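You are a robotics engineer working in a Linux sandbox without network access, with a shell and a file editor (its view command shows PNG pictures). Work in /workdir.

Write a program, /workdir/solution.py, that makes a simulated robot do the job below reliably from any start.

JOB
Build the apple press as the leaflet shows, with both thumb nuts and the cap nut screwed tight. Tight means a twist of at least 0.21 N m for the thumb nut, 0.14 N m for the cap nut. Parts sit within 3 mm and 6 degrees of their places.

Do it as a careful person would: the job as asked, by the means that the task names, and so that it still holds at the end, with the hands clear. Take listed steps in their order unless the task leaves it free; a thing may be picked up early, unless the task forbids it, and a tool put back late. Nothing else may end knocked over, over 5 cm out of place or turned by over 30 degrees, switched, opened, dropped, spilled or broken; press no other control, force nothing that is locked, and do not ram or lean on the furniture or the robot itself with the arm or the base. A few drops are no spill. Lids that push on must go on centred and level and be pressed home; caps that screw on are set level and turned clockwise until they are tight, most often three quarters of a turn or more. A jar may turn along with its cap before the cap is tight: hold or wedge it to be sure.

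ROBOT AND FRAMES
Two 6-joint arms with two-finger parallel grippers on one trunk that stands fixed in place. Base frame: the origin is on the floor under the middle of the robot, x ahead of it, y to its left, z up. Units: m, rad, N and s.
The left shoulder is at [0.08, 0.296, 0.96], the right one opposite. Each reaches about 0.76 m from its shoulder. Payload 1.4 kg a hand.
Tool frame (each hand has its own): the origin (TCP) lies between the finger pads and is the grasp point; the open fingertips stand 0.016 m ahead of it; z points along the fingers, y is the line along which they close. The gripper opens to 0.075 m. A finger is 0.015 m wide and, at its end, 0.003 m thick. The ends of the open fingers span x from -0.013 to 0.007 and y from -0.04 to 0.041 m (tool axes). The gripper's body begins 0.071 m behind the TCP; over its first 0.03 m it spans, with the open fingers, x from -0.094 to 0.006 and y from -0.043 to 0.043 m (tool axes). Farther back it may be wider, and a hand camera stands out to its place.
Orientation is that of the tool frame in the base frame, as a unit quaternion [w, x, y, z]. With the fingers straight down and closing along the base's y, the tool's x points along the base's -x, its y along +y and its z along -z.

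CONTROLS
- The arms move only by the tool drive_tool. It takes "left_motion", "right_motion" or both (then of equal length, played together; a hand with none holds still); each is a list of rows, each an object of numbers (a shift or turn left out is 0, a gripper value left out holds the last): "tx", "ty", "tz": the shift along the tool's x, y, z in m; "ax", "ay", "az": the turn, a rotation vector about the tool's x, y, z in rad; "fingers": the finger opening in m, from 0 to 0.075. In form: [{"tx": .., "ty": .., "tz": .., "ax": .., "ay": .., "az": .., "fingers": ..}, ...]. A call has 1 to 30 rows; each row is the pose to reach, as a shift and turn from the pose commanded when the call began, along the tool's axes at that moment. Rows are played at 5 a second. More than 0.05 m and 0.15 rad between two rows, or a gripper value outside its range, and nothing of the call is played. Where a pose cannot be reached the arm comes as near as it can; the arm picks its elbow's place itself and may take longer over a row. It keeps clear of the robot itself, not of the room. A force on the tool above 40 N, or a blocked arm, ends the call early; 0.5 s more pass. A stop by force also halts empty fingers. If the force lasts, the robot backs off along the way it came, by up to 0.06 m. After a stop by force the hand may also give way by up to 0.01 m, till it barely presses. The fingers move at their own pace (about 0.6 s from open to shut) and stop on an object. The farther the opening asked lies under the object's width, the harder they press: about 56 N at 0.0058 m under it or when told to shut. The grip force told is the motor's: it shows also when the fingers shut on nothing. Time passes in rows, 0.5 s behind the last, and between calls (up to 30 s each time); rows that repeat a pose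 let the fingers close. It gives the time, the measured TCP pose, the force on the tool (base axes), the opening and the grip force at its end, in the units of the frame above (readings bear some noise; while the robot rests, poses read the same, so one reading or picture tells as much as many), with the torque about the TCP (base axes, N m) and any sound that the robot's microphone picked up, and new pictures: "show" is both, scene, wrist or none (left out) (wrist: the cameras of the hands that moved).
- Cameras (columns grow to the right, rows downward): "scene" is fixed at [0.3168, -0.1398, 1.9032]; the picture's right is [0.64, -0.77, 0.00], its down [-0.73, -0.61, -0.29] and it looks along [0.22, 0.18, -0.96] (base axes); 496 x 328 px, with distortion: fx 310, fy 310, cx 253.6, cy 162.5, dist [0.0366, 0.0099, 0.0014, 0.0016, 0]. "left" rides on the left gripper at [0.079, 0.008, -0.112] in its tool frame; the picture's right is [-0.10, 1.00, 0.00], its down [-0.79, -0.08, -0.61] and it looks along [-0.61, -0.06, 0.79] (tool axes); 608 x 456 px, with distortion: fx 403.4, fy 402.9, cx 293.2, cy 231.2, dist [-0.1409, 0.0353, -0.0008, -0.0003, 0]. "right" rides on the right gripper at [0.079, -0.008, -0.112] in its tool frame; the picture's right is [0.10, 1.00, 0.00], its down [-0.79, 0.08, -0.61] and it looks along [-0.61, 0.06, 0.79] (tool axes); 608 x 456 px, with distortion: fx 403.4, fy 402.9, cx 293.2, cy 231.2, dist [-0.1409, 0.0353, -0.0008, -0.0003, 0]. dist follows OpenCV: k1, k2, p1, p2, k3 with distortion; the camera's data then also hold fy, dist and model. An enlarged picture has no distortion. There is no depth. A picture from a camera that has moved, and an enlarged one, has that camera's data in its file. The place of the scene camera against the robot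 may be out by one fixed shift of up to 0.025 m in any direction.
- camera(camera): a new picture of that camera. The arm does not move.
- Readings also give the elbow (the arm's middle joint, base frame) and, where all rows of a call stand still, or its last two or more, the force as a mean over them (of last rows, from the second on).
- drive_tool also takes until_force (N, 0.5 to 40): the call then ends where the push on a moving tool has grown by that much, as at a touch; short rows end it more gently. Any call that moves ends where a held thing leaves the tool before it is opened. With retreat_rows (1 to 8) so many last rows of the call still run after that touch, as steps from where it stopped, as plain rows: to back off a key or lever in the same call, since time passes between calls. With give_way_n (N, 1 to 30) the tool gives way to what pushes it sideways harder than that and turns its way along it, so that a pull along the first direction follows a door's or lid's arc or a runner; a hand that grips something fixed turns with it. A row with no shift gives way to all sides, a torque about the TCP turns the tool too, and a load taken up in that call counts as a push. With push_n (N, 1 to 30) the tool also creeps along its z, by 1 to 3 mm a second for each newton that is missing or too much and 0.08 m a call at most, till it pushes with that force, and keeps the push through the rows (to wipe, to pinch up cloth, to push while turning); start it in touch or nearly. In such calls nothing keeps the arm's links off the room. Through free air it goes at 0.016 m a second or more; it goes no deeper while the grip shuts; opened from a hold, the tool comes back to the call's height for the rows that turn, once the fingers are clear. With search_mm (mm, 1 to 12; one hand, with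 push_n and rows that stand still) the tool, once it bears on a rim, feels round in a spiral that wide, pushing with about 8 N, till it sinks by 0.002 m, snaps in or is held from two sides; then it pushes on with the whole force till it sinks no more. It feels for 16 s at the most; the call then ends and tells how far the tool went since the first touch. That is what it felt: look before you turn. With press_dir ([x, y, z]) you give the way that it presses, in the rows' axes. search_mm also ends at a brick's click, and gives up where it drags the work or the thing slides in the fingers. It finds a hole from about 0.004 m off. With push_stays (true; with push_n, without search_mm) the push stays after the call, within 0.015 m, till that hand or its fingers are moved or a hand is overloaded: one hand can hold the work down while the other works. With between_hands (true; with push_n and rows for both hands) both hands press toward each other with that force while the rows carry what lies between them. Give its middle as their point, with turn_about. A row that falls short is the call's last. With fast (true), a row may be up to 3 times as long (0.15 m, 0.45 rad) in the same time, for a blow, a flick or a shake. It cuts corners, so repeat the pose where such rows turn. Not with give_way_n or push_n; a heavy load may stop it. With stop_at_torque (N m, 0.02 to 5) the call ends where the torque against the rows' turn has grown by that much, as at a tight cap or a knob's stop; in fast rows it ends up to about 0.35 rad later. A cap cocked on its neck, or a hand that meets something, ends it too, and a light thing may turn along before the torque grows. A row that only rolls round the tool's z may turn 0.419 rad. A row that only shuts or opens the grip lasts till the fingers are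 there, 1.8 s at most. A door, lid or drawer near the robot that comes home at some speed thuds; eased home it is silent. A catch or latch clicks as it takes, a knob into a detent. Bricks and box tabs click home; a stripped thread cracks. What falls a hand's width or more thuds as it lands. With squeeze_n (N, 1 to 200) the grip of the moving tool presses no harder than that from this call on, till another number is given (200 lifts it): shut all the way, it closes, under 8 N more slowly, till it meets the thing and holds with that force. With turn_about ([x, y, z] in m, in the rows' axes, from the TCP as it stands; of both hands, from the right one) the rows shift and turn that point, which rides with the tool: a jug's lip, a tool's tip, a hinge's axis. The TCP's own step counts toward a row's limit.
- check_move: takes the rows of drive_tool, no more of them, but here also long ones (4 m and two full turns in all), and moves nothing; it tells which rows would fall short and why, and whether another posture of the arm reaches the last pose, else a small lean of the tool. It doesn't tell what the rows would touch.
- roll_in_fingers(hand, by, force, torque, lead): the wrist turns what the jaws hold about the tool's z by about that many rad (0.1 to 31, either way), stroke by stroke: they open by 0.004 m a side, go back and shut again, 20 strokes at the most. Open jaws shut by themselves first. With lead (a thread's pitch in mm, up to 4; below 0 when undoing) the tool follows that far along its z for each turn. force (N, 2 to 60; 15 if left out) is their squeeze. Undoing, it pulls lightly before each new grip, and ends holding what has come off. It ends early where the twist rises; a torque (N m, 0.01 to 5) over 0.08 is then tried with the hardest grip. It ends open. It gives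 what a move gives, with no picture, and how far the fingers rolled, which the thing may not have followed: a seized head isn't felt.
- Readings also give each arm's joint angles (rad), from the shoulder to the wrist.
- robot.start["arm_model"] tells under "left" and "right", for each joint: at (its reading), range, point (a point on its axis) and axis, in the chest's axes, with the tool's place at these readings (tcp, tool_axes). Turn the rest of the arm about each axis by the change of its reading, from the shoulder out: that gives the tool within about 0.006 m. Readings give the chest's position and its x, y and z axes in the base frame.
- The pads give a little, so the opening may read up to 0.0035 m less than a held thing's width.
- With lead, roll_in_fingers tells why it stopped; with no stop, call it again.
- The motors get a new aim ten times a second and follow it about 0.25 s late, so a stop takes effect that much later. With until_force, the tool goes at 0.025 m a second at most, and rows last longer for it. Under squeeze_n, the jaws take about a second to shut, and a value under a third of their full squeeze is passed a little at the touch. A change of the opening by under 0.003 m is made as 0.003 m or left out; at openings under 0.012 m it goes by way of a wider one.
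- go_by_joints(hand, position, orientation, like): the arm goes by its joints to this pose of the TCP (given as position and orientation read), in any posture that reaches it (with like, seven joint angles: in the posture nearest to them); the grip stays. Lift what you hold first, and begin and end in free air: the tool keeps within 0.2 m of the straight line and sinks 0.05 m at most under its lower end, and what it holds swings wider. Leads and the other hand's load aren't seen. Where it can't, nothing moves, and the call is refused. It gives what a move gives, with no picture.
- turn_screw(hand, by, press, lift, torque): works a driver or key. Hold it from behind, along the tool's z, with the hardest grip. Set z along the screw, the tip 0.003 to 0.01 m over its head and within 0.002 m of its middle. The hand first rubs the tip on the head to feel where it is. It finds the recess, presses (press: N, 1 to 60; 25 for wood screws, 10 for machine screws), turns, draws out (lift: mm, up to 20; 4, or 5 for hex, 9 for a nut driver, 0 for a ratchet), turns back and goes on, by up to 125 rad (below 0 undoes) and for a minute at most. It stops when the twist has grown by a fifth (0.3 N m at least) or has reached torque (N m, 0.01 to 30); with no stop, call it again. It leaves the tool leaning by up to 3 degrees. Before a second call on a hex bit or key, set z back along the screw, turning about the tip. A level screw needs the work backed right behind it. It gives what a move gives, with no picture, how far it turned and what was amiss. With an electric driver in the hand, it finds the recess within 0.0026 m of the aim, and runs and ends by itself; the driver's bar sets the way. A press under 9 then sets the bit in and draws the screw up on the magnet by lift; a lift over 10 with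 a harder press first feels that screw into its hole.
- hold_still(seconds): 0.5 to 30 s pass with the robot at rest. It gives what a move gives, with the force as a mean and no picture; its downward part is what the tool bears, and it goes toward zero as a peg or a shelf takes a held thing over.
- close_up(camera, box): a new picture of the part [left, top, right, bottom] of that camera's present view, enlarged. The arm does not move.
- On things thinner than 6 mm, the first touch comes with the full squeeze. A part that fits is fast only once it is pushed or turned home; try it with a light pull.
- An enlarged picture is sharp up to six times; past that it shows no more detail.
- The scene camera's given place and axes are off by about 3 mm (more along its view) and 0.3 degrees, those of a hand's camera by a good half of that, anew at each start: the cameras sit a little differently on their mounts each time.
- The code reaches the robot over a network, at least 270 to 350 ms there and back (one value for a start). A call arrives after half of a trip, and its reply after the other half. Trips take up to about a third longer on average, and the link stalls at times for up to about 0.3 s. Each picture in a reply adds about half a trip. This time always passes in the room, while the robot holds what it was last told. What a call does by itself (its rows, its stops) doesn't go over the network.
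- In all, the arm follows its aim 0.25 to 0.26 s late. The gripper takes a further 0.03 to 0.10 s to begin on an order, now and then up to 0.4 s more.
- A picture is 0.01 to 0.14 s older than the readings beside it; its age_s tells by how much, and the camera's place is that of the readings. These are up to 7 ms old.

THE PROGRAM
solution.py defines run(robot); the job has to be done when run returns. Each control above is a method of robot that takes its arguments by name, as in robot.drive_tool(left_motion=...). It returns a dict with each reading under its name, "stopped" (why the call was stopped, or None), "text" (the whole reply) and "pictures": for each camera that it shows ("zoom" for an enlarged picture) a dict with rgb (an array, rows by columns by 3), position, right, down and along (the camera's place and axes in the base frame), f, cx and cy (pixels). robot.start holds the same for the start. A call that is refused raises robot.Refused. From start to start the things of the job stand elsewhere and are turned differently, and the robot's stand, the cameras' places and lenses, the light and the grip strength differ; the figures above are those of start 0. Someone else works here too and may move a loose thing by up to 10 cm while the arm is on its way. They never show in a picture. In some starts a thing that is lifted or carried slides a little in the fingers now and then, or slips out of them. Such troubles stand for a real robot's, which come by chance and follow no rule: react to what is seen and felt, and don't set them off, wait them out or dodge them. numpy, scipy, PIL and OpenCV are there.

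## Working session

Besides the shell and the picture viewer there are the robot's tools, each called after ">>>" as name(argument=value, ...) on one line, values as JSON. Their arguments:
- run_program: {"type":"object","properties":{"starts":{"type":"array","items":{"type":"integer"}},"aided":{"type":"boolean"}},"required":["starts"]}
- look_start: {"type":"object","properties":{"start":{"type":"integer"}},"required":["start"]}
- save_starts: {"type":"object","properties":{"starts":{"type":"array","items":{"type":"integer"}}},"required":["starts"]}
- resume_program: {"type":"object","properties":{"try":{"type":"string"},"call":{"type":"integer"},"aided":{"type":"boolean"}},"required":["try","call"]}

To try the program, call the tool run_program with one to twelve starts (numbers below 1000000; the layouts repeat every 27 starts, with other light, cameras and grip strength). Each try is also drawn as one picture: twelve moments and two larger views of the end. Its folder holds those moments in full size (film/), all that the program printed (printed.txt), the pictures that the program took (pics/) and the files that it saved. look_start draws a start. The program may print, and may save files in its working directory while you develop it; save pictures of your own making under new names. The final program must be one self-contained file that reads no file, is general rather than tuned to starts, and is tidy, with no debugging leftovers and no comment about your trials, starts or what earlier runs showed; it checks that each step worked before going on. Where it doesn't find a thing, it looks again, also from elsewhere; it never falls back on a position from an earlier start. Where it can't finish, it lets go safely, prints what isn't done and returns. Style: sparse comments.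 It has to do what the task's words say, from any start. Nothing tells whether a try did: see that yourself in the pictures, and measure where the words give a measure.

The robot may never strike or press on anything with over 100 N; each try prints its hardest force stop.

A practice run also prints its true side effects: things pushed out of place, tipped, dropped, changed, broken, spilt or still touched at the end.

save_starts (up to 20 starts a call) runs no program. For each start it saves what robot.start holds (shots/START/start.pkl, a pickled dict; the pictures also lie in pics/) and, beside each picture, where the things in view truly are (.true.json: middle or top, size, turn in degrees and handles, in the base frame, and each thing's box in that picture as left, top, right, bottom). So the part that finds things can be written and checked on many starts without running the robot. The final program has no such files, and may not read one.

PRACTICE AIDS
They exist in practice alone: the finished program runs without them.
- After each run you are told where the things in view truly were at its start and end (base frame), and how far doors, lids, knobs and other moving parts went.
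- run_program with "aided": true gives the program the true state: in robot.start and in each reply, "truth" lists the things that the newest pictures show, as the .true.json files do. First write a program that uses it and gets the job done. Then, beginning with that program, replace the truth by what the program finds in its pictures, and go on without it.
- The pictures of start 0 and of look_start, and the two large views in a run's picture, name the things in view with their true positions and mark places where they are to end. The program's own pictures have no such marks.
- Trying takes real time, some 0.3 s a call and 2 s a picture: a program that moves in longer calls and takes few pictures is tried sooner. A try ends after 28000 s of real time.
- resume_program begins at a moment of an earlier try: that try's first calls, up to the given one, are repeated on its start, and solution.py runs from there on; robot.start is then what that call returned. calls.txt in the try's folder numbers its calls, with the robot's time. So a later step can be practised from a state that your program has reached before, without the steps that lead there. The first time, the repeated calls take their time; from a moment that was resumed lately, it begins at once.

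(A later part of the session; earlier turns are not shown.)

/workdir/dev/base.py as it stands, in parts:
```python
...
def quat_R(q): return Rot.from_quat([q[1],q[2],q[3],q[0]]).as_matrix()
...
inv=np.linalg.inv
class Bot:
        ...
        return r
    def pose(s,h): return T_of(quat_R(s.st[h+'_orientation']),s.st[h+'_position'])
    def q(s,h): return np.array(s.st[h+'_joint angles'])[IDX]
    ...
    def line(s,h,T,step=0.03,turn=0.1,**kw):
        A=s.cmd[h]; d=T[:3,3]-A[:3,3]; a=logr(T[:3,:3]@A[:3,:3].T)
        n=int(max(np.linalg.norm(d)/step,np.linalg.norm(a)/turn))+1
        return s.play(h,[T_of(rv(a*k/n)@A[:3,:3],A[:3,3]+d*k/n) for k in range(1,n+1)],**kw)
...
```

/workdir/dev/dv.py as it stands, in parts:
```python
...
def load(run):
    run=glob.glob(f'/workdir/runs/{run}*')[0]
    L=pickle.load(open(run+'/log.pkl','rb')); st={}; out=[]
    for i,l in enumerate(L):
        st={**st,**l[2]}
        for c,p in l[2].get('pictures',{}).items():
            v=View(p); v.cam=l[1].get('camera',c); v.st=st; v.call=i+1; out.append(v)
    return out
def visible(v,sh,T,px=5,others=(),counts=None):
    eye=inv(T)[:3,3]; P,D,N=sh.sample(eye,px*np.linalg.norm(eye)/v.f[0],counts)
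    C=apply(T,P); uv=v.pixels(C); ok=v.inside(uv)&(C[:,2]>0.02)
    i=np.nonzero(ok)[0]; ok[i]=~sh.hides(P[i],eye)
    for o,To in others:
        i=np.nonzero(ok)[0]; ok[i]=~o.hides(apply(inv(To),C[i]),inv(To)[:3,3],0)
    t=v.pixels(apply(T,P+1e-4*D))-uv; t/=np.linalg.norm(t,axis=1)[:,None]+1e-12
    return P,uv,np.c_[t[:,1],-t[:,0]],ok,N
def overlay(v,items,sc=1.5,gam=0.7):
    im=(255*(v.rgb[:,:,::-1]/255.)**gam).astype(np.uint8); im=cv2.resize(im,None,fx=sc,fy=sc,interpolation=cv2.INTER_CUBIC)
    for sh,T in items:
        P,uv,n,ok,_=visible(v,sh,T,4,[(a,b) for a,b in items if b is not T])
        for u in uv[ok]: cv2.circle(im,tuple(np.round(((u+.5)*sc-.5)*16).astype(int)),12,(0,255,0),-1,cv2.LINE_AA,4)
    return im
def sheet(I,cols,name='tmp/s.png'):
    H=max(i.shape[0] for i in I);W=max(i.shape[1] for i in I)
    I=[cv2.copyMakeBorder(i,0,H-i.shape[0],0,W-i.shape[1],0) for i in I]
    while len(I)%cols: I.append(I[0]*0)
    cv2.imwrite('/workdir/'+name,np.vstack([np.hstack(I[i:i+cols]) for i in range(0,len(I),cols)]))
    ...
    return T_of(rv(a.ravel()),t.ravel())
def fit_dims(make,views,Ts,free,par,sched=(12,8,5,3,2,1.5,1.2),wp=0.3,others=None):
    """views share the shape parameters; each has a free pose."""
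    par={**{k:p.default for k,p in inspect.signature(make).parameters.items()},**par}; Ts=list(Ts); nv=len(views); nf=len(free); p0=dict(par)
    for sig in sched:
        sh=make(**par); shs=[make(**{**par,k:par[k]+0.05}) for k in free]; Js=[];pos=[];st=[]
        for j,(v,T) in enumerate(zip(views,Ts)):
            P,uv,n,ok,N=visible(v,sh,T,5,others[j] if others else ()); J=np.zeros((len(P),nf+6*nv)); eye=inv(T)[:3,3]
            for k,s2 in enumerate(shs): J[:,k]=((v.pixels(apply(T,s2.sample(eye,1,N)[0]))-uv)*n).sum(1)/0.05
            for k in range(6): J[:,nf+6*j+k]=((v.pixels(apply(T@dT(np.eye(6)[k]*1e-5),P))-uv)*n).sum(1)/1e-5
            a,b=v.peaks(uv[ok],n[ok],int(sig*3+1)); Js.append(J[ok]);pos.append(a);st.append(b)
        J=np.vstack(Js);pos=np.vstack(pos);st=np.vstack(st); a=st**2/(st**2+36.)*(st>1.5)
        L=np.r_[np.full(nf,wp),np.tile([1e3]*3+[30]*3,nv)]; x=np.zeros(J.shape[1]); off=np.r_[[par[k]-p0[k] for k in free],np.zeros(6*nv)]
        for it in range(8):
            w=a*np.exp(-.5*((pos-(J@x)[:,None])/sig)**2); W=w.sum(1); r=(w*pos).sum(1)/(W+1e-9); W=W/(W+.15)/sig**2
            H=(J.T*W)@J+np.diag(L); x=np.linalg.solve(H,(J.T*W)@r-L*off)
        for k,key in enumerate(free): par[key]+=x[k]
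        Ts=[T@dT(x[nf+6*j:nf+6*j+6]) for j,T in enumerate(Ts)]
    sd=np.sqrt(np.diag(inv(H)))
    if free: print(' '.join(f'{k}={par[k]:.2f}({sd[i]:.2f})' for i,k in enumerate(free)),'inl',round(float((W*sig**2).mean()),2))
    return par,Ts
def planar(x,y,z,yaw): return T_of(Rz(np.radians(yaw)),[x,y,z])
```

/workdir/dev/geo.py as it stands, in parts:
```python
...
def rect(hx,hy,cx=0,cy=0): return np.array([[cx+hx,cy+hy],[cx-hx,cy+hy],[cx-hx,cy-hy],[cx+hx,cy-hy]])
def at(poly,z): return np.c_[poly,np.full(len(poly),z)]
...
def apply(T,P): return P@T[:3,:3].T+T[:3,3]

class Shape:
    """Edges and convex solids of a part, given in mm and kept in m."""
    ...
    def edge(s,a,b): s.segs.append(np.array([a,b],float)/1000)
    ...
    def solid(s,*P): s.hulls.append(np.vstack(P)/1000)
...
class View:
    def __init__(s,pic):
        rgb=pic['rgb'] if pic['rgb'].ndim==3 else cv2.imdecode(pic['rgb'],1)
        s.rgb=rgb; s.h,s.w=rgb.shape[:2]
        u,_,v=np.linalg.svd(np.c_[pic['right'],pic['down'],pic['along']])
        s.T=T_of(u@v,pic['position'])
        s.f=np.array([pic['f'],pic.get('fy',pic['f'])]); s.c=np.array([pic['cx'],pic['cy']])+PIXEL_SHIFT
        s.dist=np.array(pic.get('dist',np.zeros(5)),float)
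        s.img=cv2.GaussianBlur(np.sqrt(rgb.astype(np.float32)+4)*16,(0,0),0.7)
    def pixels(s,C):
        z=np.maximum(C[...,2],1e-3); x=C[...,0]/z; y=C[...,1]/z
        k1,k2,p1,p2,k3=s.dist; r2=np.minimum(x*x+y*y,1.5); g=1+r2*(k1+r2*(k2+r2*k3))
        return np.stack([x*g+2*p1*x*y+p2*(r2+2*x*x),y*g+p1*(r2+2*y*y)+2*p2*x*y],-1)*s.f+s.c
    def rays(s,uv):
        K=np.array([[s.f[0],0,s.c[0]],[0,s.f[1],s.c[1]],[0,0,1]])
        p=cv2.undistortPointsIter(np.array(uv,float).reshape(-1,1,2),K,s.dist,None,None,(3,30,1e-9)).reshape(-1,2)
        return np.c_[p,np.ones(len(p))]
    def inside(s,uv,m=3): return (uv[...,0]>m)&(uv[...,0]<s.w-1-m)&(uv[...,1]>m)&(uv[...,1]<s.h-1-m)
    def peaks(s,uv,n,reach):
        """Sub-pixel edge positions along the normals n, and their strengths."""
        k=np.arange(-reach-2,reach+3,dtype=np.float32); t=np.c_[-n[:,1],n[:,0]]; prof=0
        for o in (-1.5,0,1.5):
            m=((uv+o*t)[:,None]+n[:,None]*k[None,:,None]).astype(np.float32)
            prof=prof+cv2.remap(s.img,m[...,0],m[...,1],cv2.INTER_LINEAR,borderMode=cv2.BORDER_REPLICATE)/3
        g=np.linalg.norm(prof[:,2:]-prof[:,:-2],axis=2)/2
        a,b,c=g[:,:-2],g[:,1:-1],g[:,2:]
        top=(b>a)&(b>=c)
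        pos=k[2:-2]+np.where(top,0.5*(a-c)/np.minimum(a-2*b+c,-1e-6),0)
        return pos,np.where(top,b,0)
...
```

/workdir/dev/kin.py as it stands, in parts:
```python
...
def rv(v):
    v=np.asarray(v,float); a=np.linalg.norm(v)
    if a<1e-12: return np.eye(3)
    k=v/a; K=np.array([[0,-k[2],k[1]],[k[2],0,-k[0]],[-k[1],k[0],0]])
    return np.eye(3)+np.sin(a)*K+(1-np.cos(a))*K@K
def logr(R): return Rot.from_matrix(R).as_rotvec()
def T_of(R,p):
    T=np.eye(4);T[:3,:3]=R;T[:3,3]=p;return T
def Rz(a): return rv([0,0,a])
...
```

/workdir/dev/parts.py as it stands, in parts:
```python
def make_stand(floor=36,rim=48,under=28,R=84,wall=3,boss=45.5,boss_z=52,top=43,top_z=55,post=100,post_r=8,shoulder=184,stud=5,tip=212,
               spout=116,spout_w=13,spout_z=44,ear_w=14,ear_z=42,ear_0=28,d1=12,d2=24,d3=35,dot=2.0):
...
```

View /workdir/tmp/s.png

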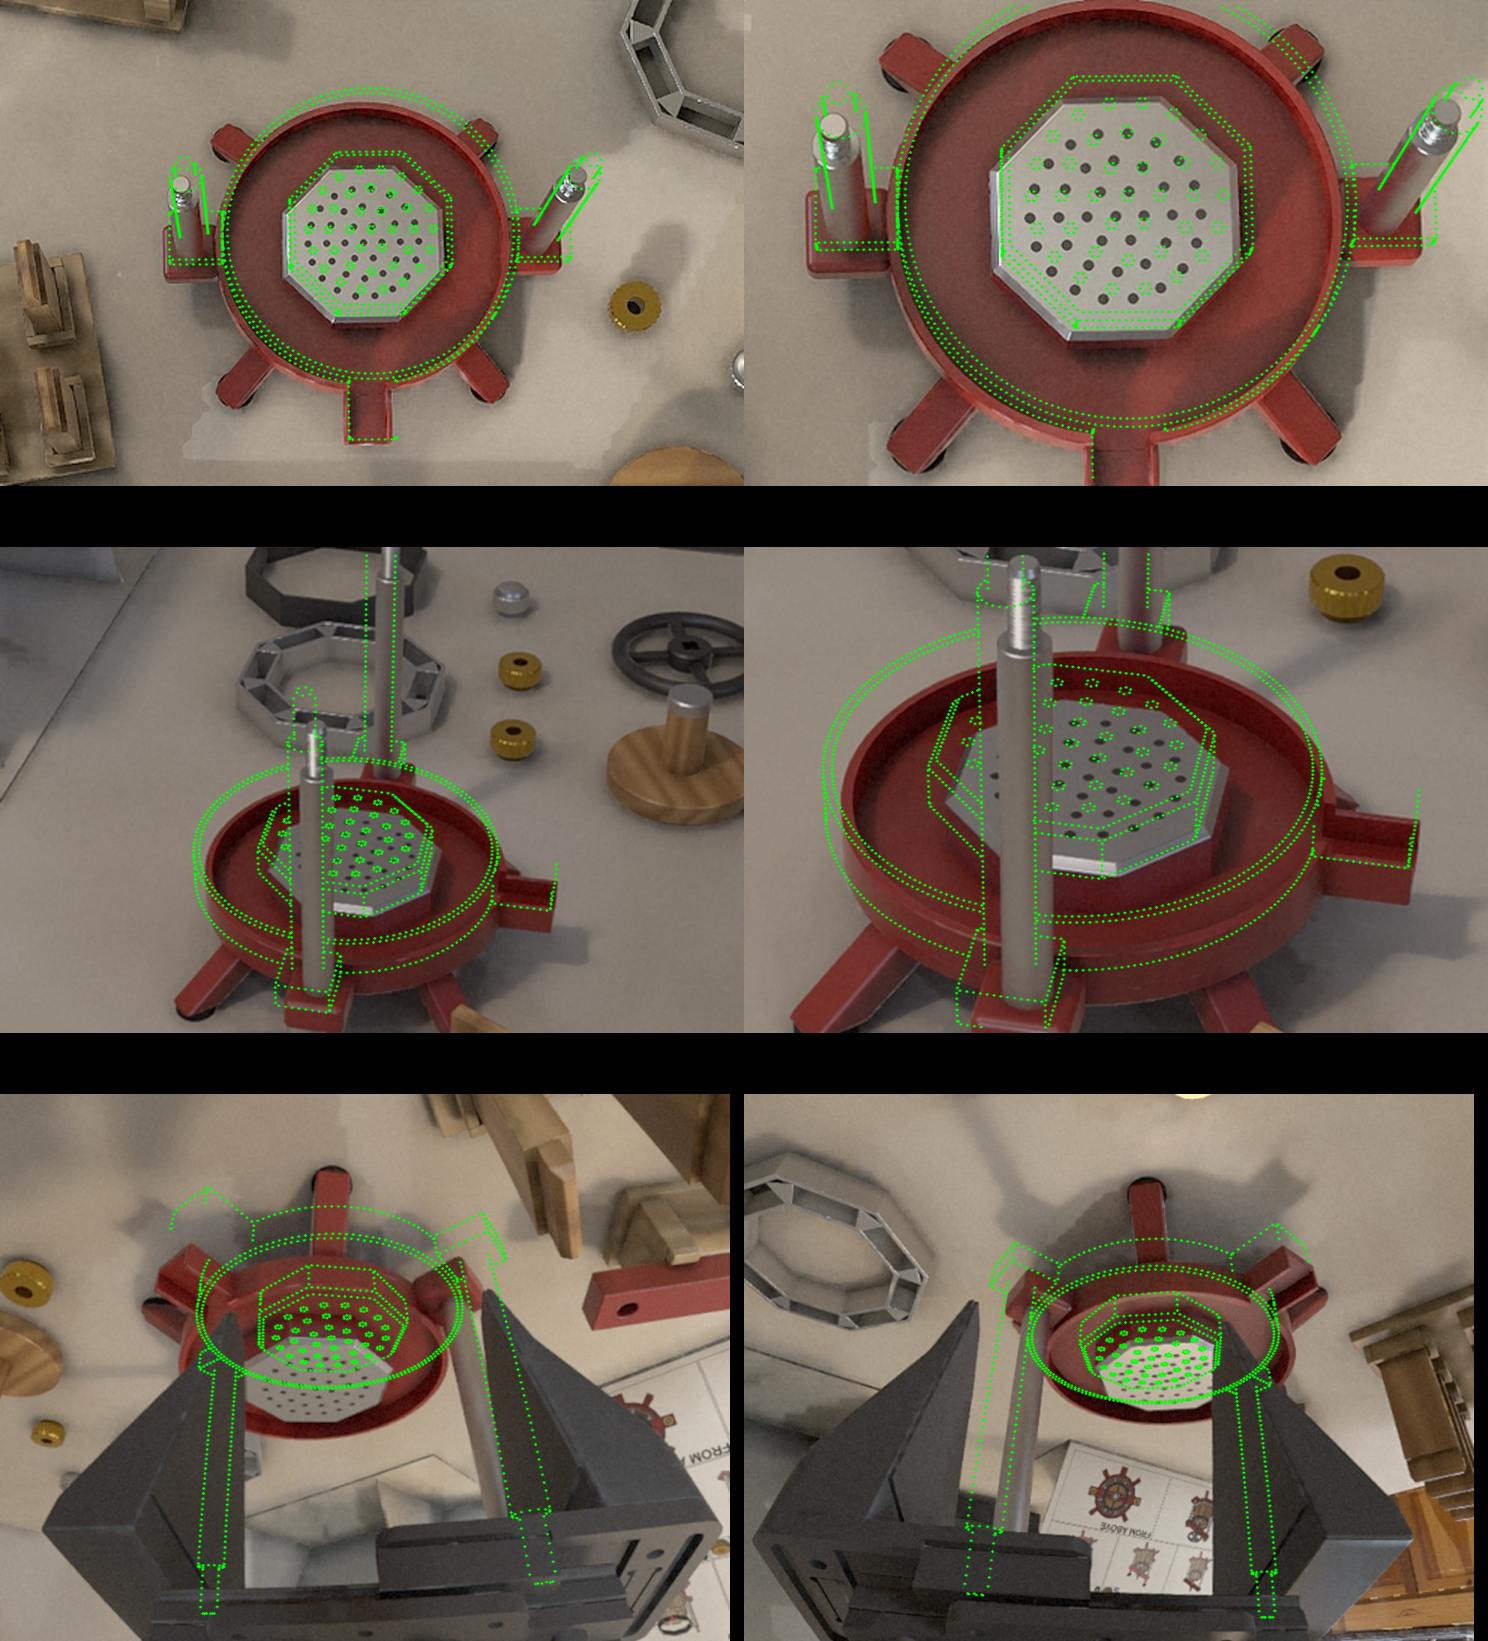

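```bash
cd /workdir; cat > tmp/f1.py <<'E'
exec(open('/workdir/dev/dv.py').read())
A=load('008_start19')
I=[]
for v in A[7:10]:
    Th=T_of(quat_R(v.st['left_orientation']),v.st['left_position'])
    # rectify onto the tool plane that faces the camera
    up=Th[2,:3]; k=int(np.argmax(np.abs(up))); o=1-k
    S=4000; g=np.mgrid[0:760,0:1000].astype(float)
    P=np.zeros((760,1000,3)); P[...,2]=0.04-g[0]/S; P[...,o]=(g[1]-500)/S; P[...,k]=np.sign(up[k])*(0.0375 if k==1 else 0.0)
    uv=v.pixels(apply(inv(v.T)@Th,P)).astype(np.float32)
    im=cv2.remap(v.rgb[:,:,::-1],uv[...,0],uv[...,1],cv2.INTER_CUBIC); im=(255*(im/255.)**.55).astype(np.uint8)
    for a in range(-120,121,20): cv2.line(im,(500+a*4,0),(500+a*4,760),(0,200,0),1); cv2.putText(im,str(a),(500+a*4,12),0,.45,(0,0,255))
    for a in range(-140,41,20): cv2.line(im,(0,160-a*4),(1000,160-a*4),(0,200,0),1); cv2.putText(im,str(a),(0,160-a*4),0,.45,(0,0,255))
    I.append(im)
v=A[10]; im=overlay(v,[],1.6); I.append(im)
sheet(I,2)
for v in A[10:12]:
    h=v.cam; Th=T_of(quat_R(v.st[h+'_orientation']),v.st[h+'_position']); print(inv(Th)@v.T)
E
python3 tmp/f1.py
```

```text
[[-0.0968 -0.788  -0.608   0.0784]
 [ 0.9953 -0.0768 -0.0589  0.0075]
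 [-0.0002 -0.6108  0.7918 -0.1124]
 [ 0.      0.      0.      1.    ]]
[[ 0.0989 -0.7872 -0.6087  0.0795]
 [ 0.9951  0.0792  0.0593 -0.0075]
 [ 0.0015 -0.6116  0.7912 -0.1127]
 [ 0.      0.      0.      1.    ]]
```

View /workdir/tmp/s.png

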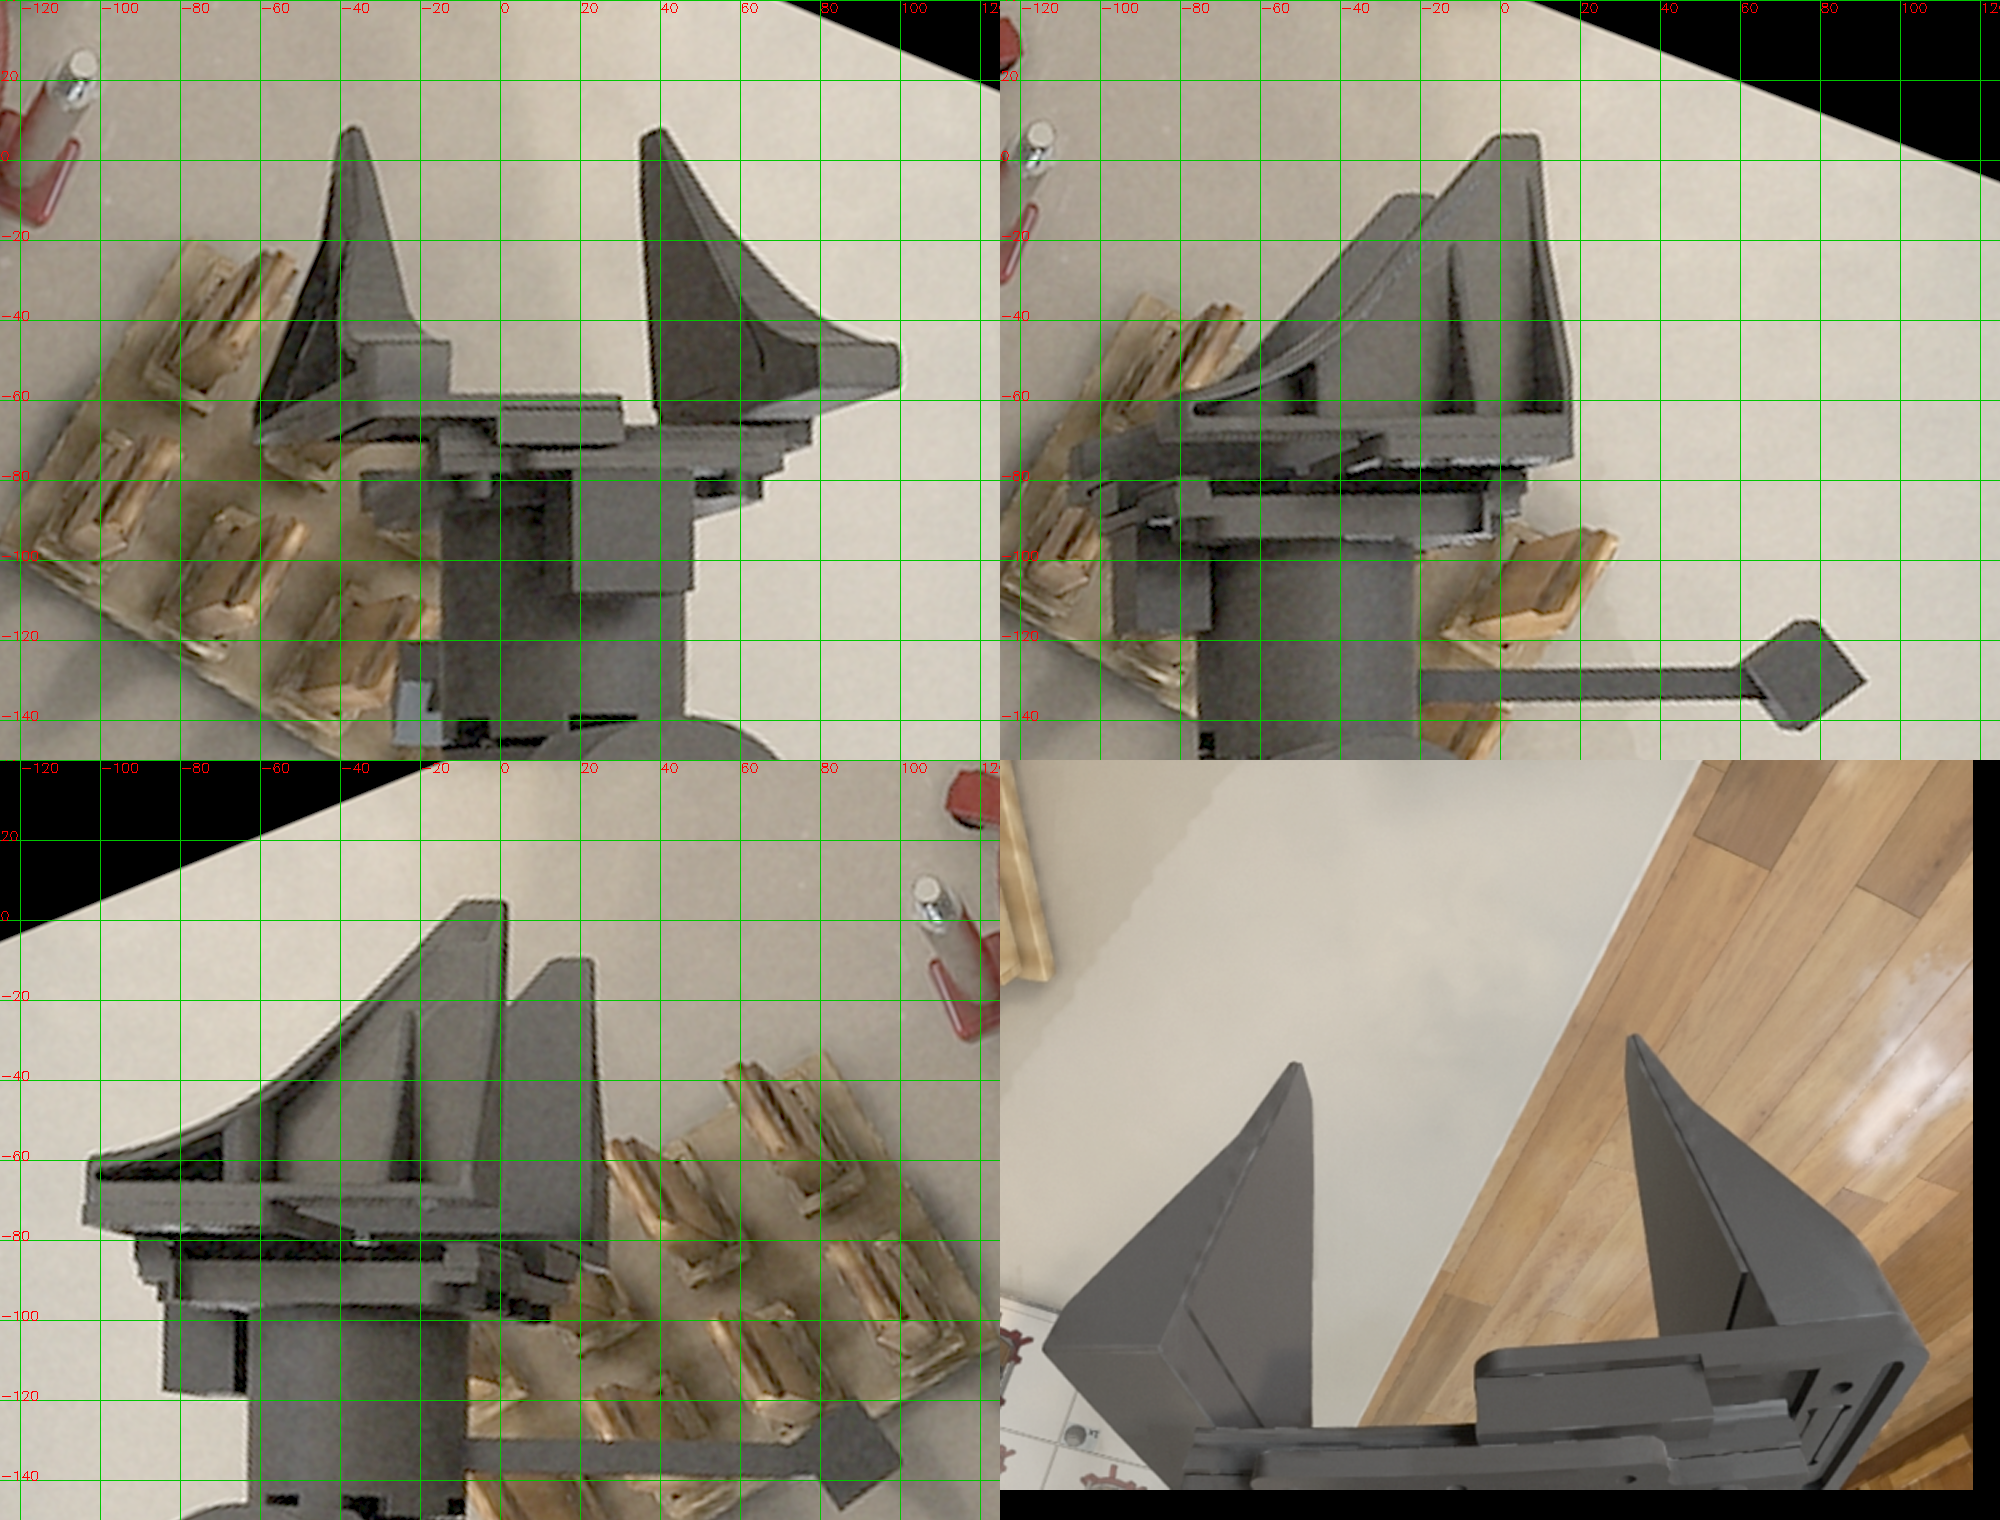

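```bash
cd /workdir; cat >> dev/parts.py <<'E'
def make_fingers(opening=75,tx=4,tb=-6,tz=16,tt=2.5,ty=0,kx=5,kz=-8,kt=6.5,rx=6,rz=-48,rt=21,ry=2,bx=-37,bz=-27,by=0):
    s=Shape()
    for sg in (-1,1):
        F=lambda *P: (np.array(P,float)+[0,opening/2,0])*[1,sg,1]
        s.edge(*F((tx,ty,tz),(rx,ry,rz))); s.edge(*F((tx,tt,tz),(kx,kt,kz))); s.edge(*F((kx,kt,kz),(rx,rt,rz)))
        s.edge(*F((tb,ty,tz),(bx,by,bz))); s.edge(*F((tx,ty,tz),(tb,ty,tz))); s.edge(*F((tx,ty,tz),(tx,tt,tz)))
        s.solid(F((tx,ty,tz),(tx,tt,tz),(tb,ty,tz),(tb,tt,tz),(kx,kt,kz),(kx,1,kz),(-23,0,kz),(-23,kt-2,kz)))
        s.solid(F((kx,kt,kz),(kx,1,kz),(-23,0,kz),(-23,kt-2,kz),(rx,ry,rz),(rx,rt,rz),(bx-15,by,rz),(bx-15,rt,rz)))
    s.solid(at(rect(50,45,-44),-58),at(rect(50,45,-44),-85))
    return s
E
python3 - <<'E'
s=open('/workdir/dev/dv.py').read()
s=s.replace("wp=0.3,others=None):","wp=0.3,others=None,extra=None,group=None,pw=(1e3,30)):")
s=s.replace("nv=len(views); nf","group=group or list(range(len(views))); nv=len(Ts); T0=list(Ts); nf")
s=s.replace("""        for j,(v,T) in enumerate(zip(views,Ts)):
""","""        for m,v in enumerate(views):
            j=group[m]; T=Ts[j]
            if extra: sh=make(**{**par,**extra[m]}); shs=[make(**{**par,**extra[m],k:par[k]+0.05}) for k in free]
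""").replace("others[j] if others","others[m] if others")
s=s.replace("np.tile([1e3]*3+[30]*3,nv)]","np.tile([pw[0]]*3+[pw[1]]*3,nv)]")
s=s.replace("np.zeros(6*nv)]\n","np.zeros(6*nv)]\n        if pw[0]>1e4: off[nf:]=np.concatenate([np.r_[(inv(a_)@b_)[:3,3],logr((inv(a_)@b_)[:3,:3])] for a_,b_ in zip(T0,Ts)])\n")
s+='''
def tool(v,h=None):
    h=h or v.cam; return T_of(quat_R(v.st[h+'_orientation']),v.st[h+'_position'])
'''
open('/workdir/dev/dv.py','w').write(s)
E
cat > tmp/f1.py <<'E'
exec(open('/workdir/dev/dv.py').read())
A=load('008_start19');B=load('008_start12')
V=A[10:16]+B[11:17]; G=[0,1]*3+[2,3]*3
Ts=[inv(v.T)@tool(v) for v in (A[10],A[11],B[11],B[12])]
ex=[dict(opening=1000*v.st[v.cam+'_grip_width']) for v in V]
free='tx tb tt ty kx kz kt rx rt ry bx by'.split()
par,T2=fit_dims(make_fingers,V,Ts,free,{},sched=(8,6,4,3,2,1.5,1.2,1),extra=ex,group=G,pw=(1/.0015**2*10,1/.003**2*10),wp=1)
for a,b in zip(Ts,T2): print((inv(a)@b)[:3,3]*1000)
sheet([overlay(V[i],[(make_fingers(**{**par,**ex[i]}),T2[G[i]])],1.4) for i in (0,3,4,7)],2)
E
python3 tmp/f1.py
```

```text
tx=6.34(0.23) tb=-5.50(0.31) tt=2.09(0.06) ty=-0.36(0.03) kx=8.09(0.23) kz=-13.09(0.30) kt=6.27(0.08) rx=9.37(0.22) rt=19.82(0.10) ry=1.50(0.03) bx=-41.05(0.51) by=1.06(0.08) inl 0.76
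[-1.4756 -1.1902 -1.9382]
[ 1.6575  0.1552 -3.2921]
[-0.9464 -0.7297 -2.3194]
[ 1.945   1.3947 -2.5476]
```

View /workdir/tmp/s.png

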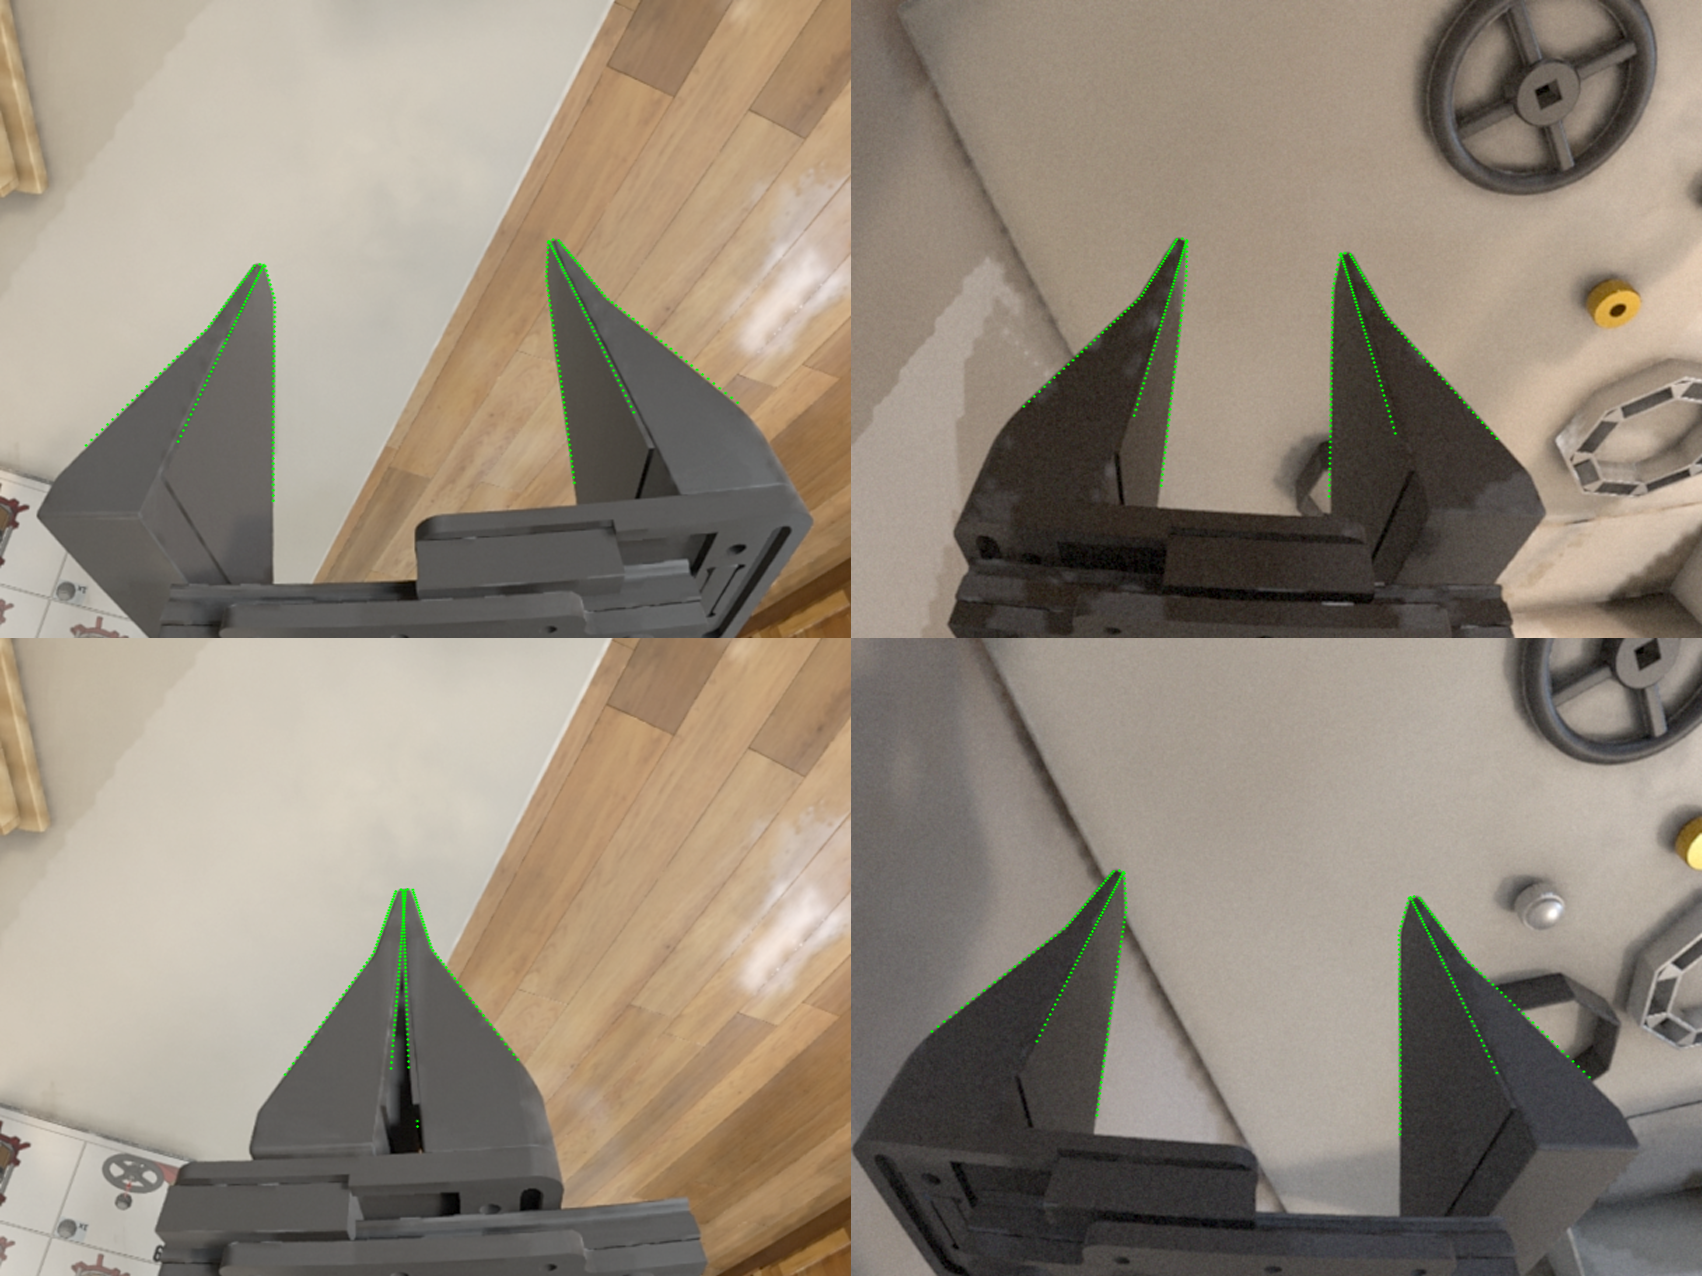

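```bash
cd /workdir; cat > tmp/f1.py <<'E'
exec(open('/workdir/dev/dv.py').read())
A=load('008_start19');B=load('008_start12')
V=A[10:16]+B[11:17]; G=[0,1]*3+[2,3]*3
Ts=[inv(v.T)@tool(v) for v in (A[10],A[11],B[11],B[12])]
for s in range(27):
    if s in (12,19): continue
    d=pickle.load(open(f'shots/{s}/start.pkl','rb'))
    for h in ('left','right'):
        v=View(d['pictures'][h]); v.st=d; v.cam=h; V.append(v); G.append(len(Ts)); Ts.append(inv(v.T)@tool(v))
ex=[dict(opening=1000*v.st[v.cam+'_grip_width']) for v in V]
free='tx tb tz tt ty kx kz kt rx rt ry bx by'.split()
par,T2=fit_dims(make_fingers,V,Ts,free,dict(tx=6,kx=8,kz=-15,rx=9,rt=20,bx=-39,tz=14,tt=2.1,ty=-.3,kt=6.3),sched=(8,6,4,3,2,1.5,1.2,1),extra=ex,group=G,pw=(1/.0015**2*10,1/.003**2*10),wp=1)
D=np.array([np.r_[(inv(a)@b)[:3,3]*1000,np.degrees(logr((inv(a)@b)[:3,:3]))] for a,b in zip(Ts,T2)])
print(D[0::2].mean(0),D[0::2].std(0)); print(D[1::2].mean(0),D[1::2].std(0))
print(np.std([a[:3,3] for a in Ts[0::2]],0),np.mean([inv(a) for a in Ts[0::2]],0))
E
time python3 tmp/f1.py
```

```text
tx=7.41(0.09) tb=-4.37(0.12) tz=11.41(0.13) tt=2.13(0.04) ty=-0.86(0.03) kx=8.20(0.10) kz=-15.39(0.17) kt=6.33(0.05) rx=8.58(0.08) rt=19.64(0.07) ry=1.58(0.03) bx=-39.87(0.31) by=1.05(0.06) inl 0.79
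[-0.2501  0.8032  0.3066  0.0226  0.0051 -0.0147] [1.6137 1.5036 1.5866 0.0517 0.0187 0.0379]
[ 0.2659 -0.6195 -0.325  -0.0285 -0.0061 -0.0005] [1.6087 1.432  1.3226 0.0653 0.0181 0.0398]
[0.0008 0.0006 0.0004] [[-0.0968 -0.7872 -0.6091  0.079 ]
 [ 0.9953 -0.0766 -0.0592  0.0079]
 [-0.     -0.6119  0.7909 -0.1124]
 [ 0.      0.      0.      1.    ]]
real	0m23.179s
user	0m26.993s
sys	0m1.408s
```

```bash
cd /workdir; python3 - <<'E'
s=open('dev/parts.py').read()
s=s.replace("tx=4,tb=-6,tz=16,tt=2.5,ty=0,kx=5,kz=-8,kt=6.5,rx=6,rz=-48,rt=21,ry=2,bx=-37,bz=-27,by=0","tx=7.4,tb=-4.4,tz=11.4,tt=2.1,ty=-.85,kx=8.2,kz=-15.4,kt=6.3,rx=8.6,rz=-48,rt=19.6,ry=1.6,bx=-39.9,bz=-27,by=1")
s=s.replace("(-23,0,kz),(-23,kt-2,kz)","(-29,0,kz),(-29,kt-2,kz)").replace("bx-15","bx-20")
s=s.replace("    s.solid(at(rect(50,45,-44),-58),at(rect(50,45,-44),-85))","""        s.solid(F((9,0,rz),(9,20,rz),(-94,0,rz),(-94,22,rz),(9,0,-66),(9,26,-66),(-94,0,-66),(-94,26,-66)))
    s.solid(at(rect(51,45,-43),-58),at(rect(51,45,-43),-85))""")
open('dev/parts.py','w').write(s)
s=open('dev/geo.py').read()
s=s.replace("    def peaks(s,","""    def maps(s,shrink):
        \"\"\"Edge strength for each of eight directions, at 1/shrink of the size.\"\"\"
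        if shrink not in s._maps:
            im=s.img if shrink==1 else cv2.resize(cv2.GaussianBlur(s.img,(0,0),.4*shrink),None,fx=1/shrink,fy=1/shrink,interpolation=cv2.INTER_LINEAR)
            gx=cv2.Sobel(im,-1,1,0,scale=1/8); gy=cv2.Sobel(im,-1,0,1,scale=1/8)
            xx,xy,yy=(gx*gx).sum(2),(gx*gy).sum(2),(gy*gy).sum(2); g=xx+yy+1e-6; M=[]
            for a in np.arange(8)*np.pi/8:
                c,n=np.cos(a),np.sin(a); e=g/(g+25)*((c*c*xx+2*c*n*xy+n*n*yy)/g)**4
                e=e.astype(np.float32); e=cv2.GaussianBlur(e,(0,0),.8)
                M.append(e-.7*cv2.blur(e,(11,11)))
            s._maps[shrink]=np.array(M)
        return s._maps[shrink]
    def slide(s,uv,n,reach,shrink=1):
        \"\"\"Mean edge strength under the outline for every shift within reach.\"\"\"
        M=s.maps(shrink); r=int(np.ceil(reach/shrink)); H,W=M.shape[1:]; S=np.zeros((2*r+1,2*r+1),np.float32)
        k=np.round(np.arctan2(n[:,1],n[:,0])/(np.pi/8)).astype(int)%8; q=np.round((uv+.5)/shrink-.5).astype(int)
        for (x,y),j in zip(q,k):
            x0,x1,y0,y1=max(x-r,0),min(x+r+1,W),max(y-r,0),min(y+r+1,H)
            if x0<x1 and y0<y1: S[y0-y+r:y1-y+r,x0-x+r:x1-x+r]+=M[j,y0:y1,x0:x1]
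        return S/max(len(uv),1),(np.arange(2*r+1)-r)*shrink
    def peaks(s,""")
s=s.replace("        s.rgb=rgb;","        s._maps={}; s.rgb=rgb;")
open('dev/geo.py','w').write(s)
s=open('dev/dv.py').read()
s+='''
_F={}
def fingers_of(v):
    if v.cam=='scene': return []
    w=round(1000*v.st[v.cam+'_grip_width'])
    if w not in _F: _F[w]=make_fingers(w)
    return [(_F[w],inv(v.T)@tool(v))]
def coarse(v,sh,T,reach,shrink=2,yaws=(0,),scales=(1,)):
    best=(-9,)
    for y in yaws:
      for sc in scales:
        T1=T@T_of(Rz(np.radians(y)),0); T1[:3,3]*=sc
        P,uv,n,ok,_=visible(v,sh,T1,2*shrink)
        if ok.sum()<5: continue
        S,ax=v.slide(uv[ok],n[ok],reach,shrink); j,i=np.unravel_index(S.argmax(),S.shape)
        if S.max()>best[0]:
            m=uv[ok].mean(0); a,b=v.rays([m,m+[ax[i],ax[j]]]); a/=np.linalg.norm(a); b/=np.linalg.norm(b); c=np.cross(a,b)
            best=(S.max(),T_of(rv(c*np.arcsin(np.linalg.norm(c))/(np.linalg.norm(c)+1e-12)),0)@T1)
    return best[1]
'''
open('dev/dv.py','w').write(s)
E
cat > tmp/f1.py <<'E'
exec(open('/workdir/dev/dv.py').read())
A=load('008_start19');B=load('008_start12');C=load('007')
V=[A[0],A[1],B[0],B[1],C[11],C[14],C[30]]
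W=[planar(0.562+.016,-0.049,0.74,-88)]*2+[planar(0.586+.016,0.003,0.74,-89)]*2+[planar(0.566+.016,0.017,0.74,-90)]*3
par=dict(R=82,d1=12,d2=22,d3=32,spout=118,ear_z=38,ear_0=24,boss=45,rim=46,under=26,floor=34)
sh=make_stand(**par)
Ts=[coarse(v,sh,inv(v.T)@w,70,2,scales=(.94,.97,1,1.03)) for v,w in zip(V,W)]
O=[fingers_of(v) for v in V]
par,Ts=fit_dims(make_stand,V,Ts,[],par,sched=(6,5,4,3),others=O)
par,Ts=fit_dims(make_stand,V,Ts,'rim under R wall boss boss_z top top_z post_r shoulder stud spout spout_w ear_w ear_z ear_0 d1 d2 d3 dot floor'.split(),par,sched=(4,3,3,2,2,1.5,1.2,1),others=O,wp=1)
for j in (12,13,15,16): V.append(C[j]); k=4 if j<14 else 5; Ts.append(Ts[k]); 
O=[fingers_of(v) for v in V]
par,Ts=fit_dims(make_stand,V,Ts,'rim under R wall boss boss_z top top_z post_r shoulder stud spout spout_w ear_w ear_z ear_0 d1 d2 d3 dot floor'.split(),par,sched=(4,3,2,2,1.5,1.2,1),others=O,wp=1,group=[0,1,2,3,4,5,6,4,4,5,5])
sh=make_stand(**par)
sheet([overlay(V[i],[(sh,Ts[k])],1.3) for i,k in ((1,1),(2,2),(4,4),(8,4),(9,5),(10,5))],2)
for v,T,w in zip(V,Ts,W): print((inv(w)@v.T@T)[:3,3]*1000,np.degrees(logr((inv(w)@v.T@T)[:3,:3])))
E
time python3 tmp/f1.py
```

```text
rim=47.28(0.26) under=26.39(0.27) R=84.21(0.04) wall=-0.02(0.04) boss=45.40(0.04) boss_z=50.53(0.26) top=45.31(0.05) top_z=52.96(0.25) post_r=8.07(0.03) shoulder=180.91(0.28) stud=5.01(0.06) spout=112.54(0.11) spout_w=13.65(0.15) ear_w=15.28(0.06) ear_z=40.75(0.28) ear_0=26.43(0.35) d1=10.68(0.08) d2=21.22(0.06) d3=31.83(0.05) dot=0.00(0.02) floor=32.89(0.28) inl 0.75
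rim=46.80(0.25) under=25.86(0.26) R=84.20(0.03) wall=-0.01(0.03) boss=45.10(0.02) boss_z=50.10(0.25) top=44.22(0.02) top_z=55.59(0.25) post_r=8.13(0.01) shoulder=179.95(0.27) stud=4.88(0.06) spout=113.09(0.08) spout_w=13.39(0.09) ear_w=15.61(0.05) ear_z=40.51(0.26) ear_0=26.05(0.29) d1=10.47(0.04) d2=20.85(0.03) d3=31.29(0.03) dot=0.00(0.01) floor=32.32(0.25) inl 0.7
[-4.0058 -5.3233 -9.6486] [-1.0583  0.6861  1.8035]
[ -3.8853  -3.4504 -30.8511] [-0.4209  0.5179  1.5584]
[  5.3094  -4.6909 -17.426 ] [-0.0652  0.1933 -0.1088]
[  3.8913  -4.8207 -15.9548] [-0.0061  0.0587 -0.1517]
[24.687  18.4303 19.8957] [ 5.2238 -4.5026  0.6579]
[18.5487  7.1388 28.3264] [ 4.2126 -3.5958  1.6329]
[-13.2731   0.6813  13.7708] [1.4567 0.2156 1.8089]
real	0m31.947s
user	0m34.158s
sys	0m0.760s
```

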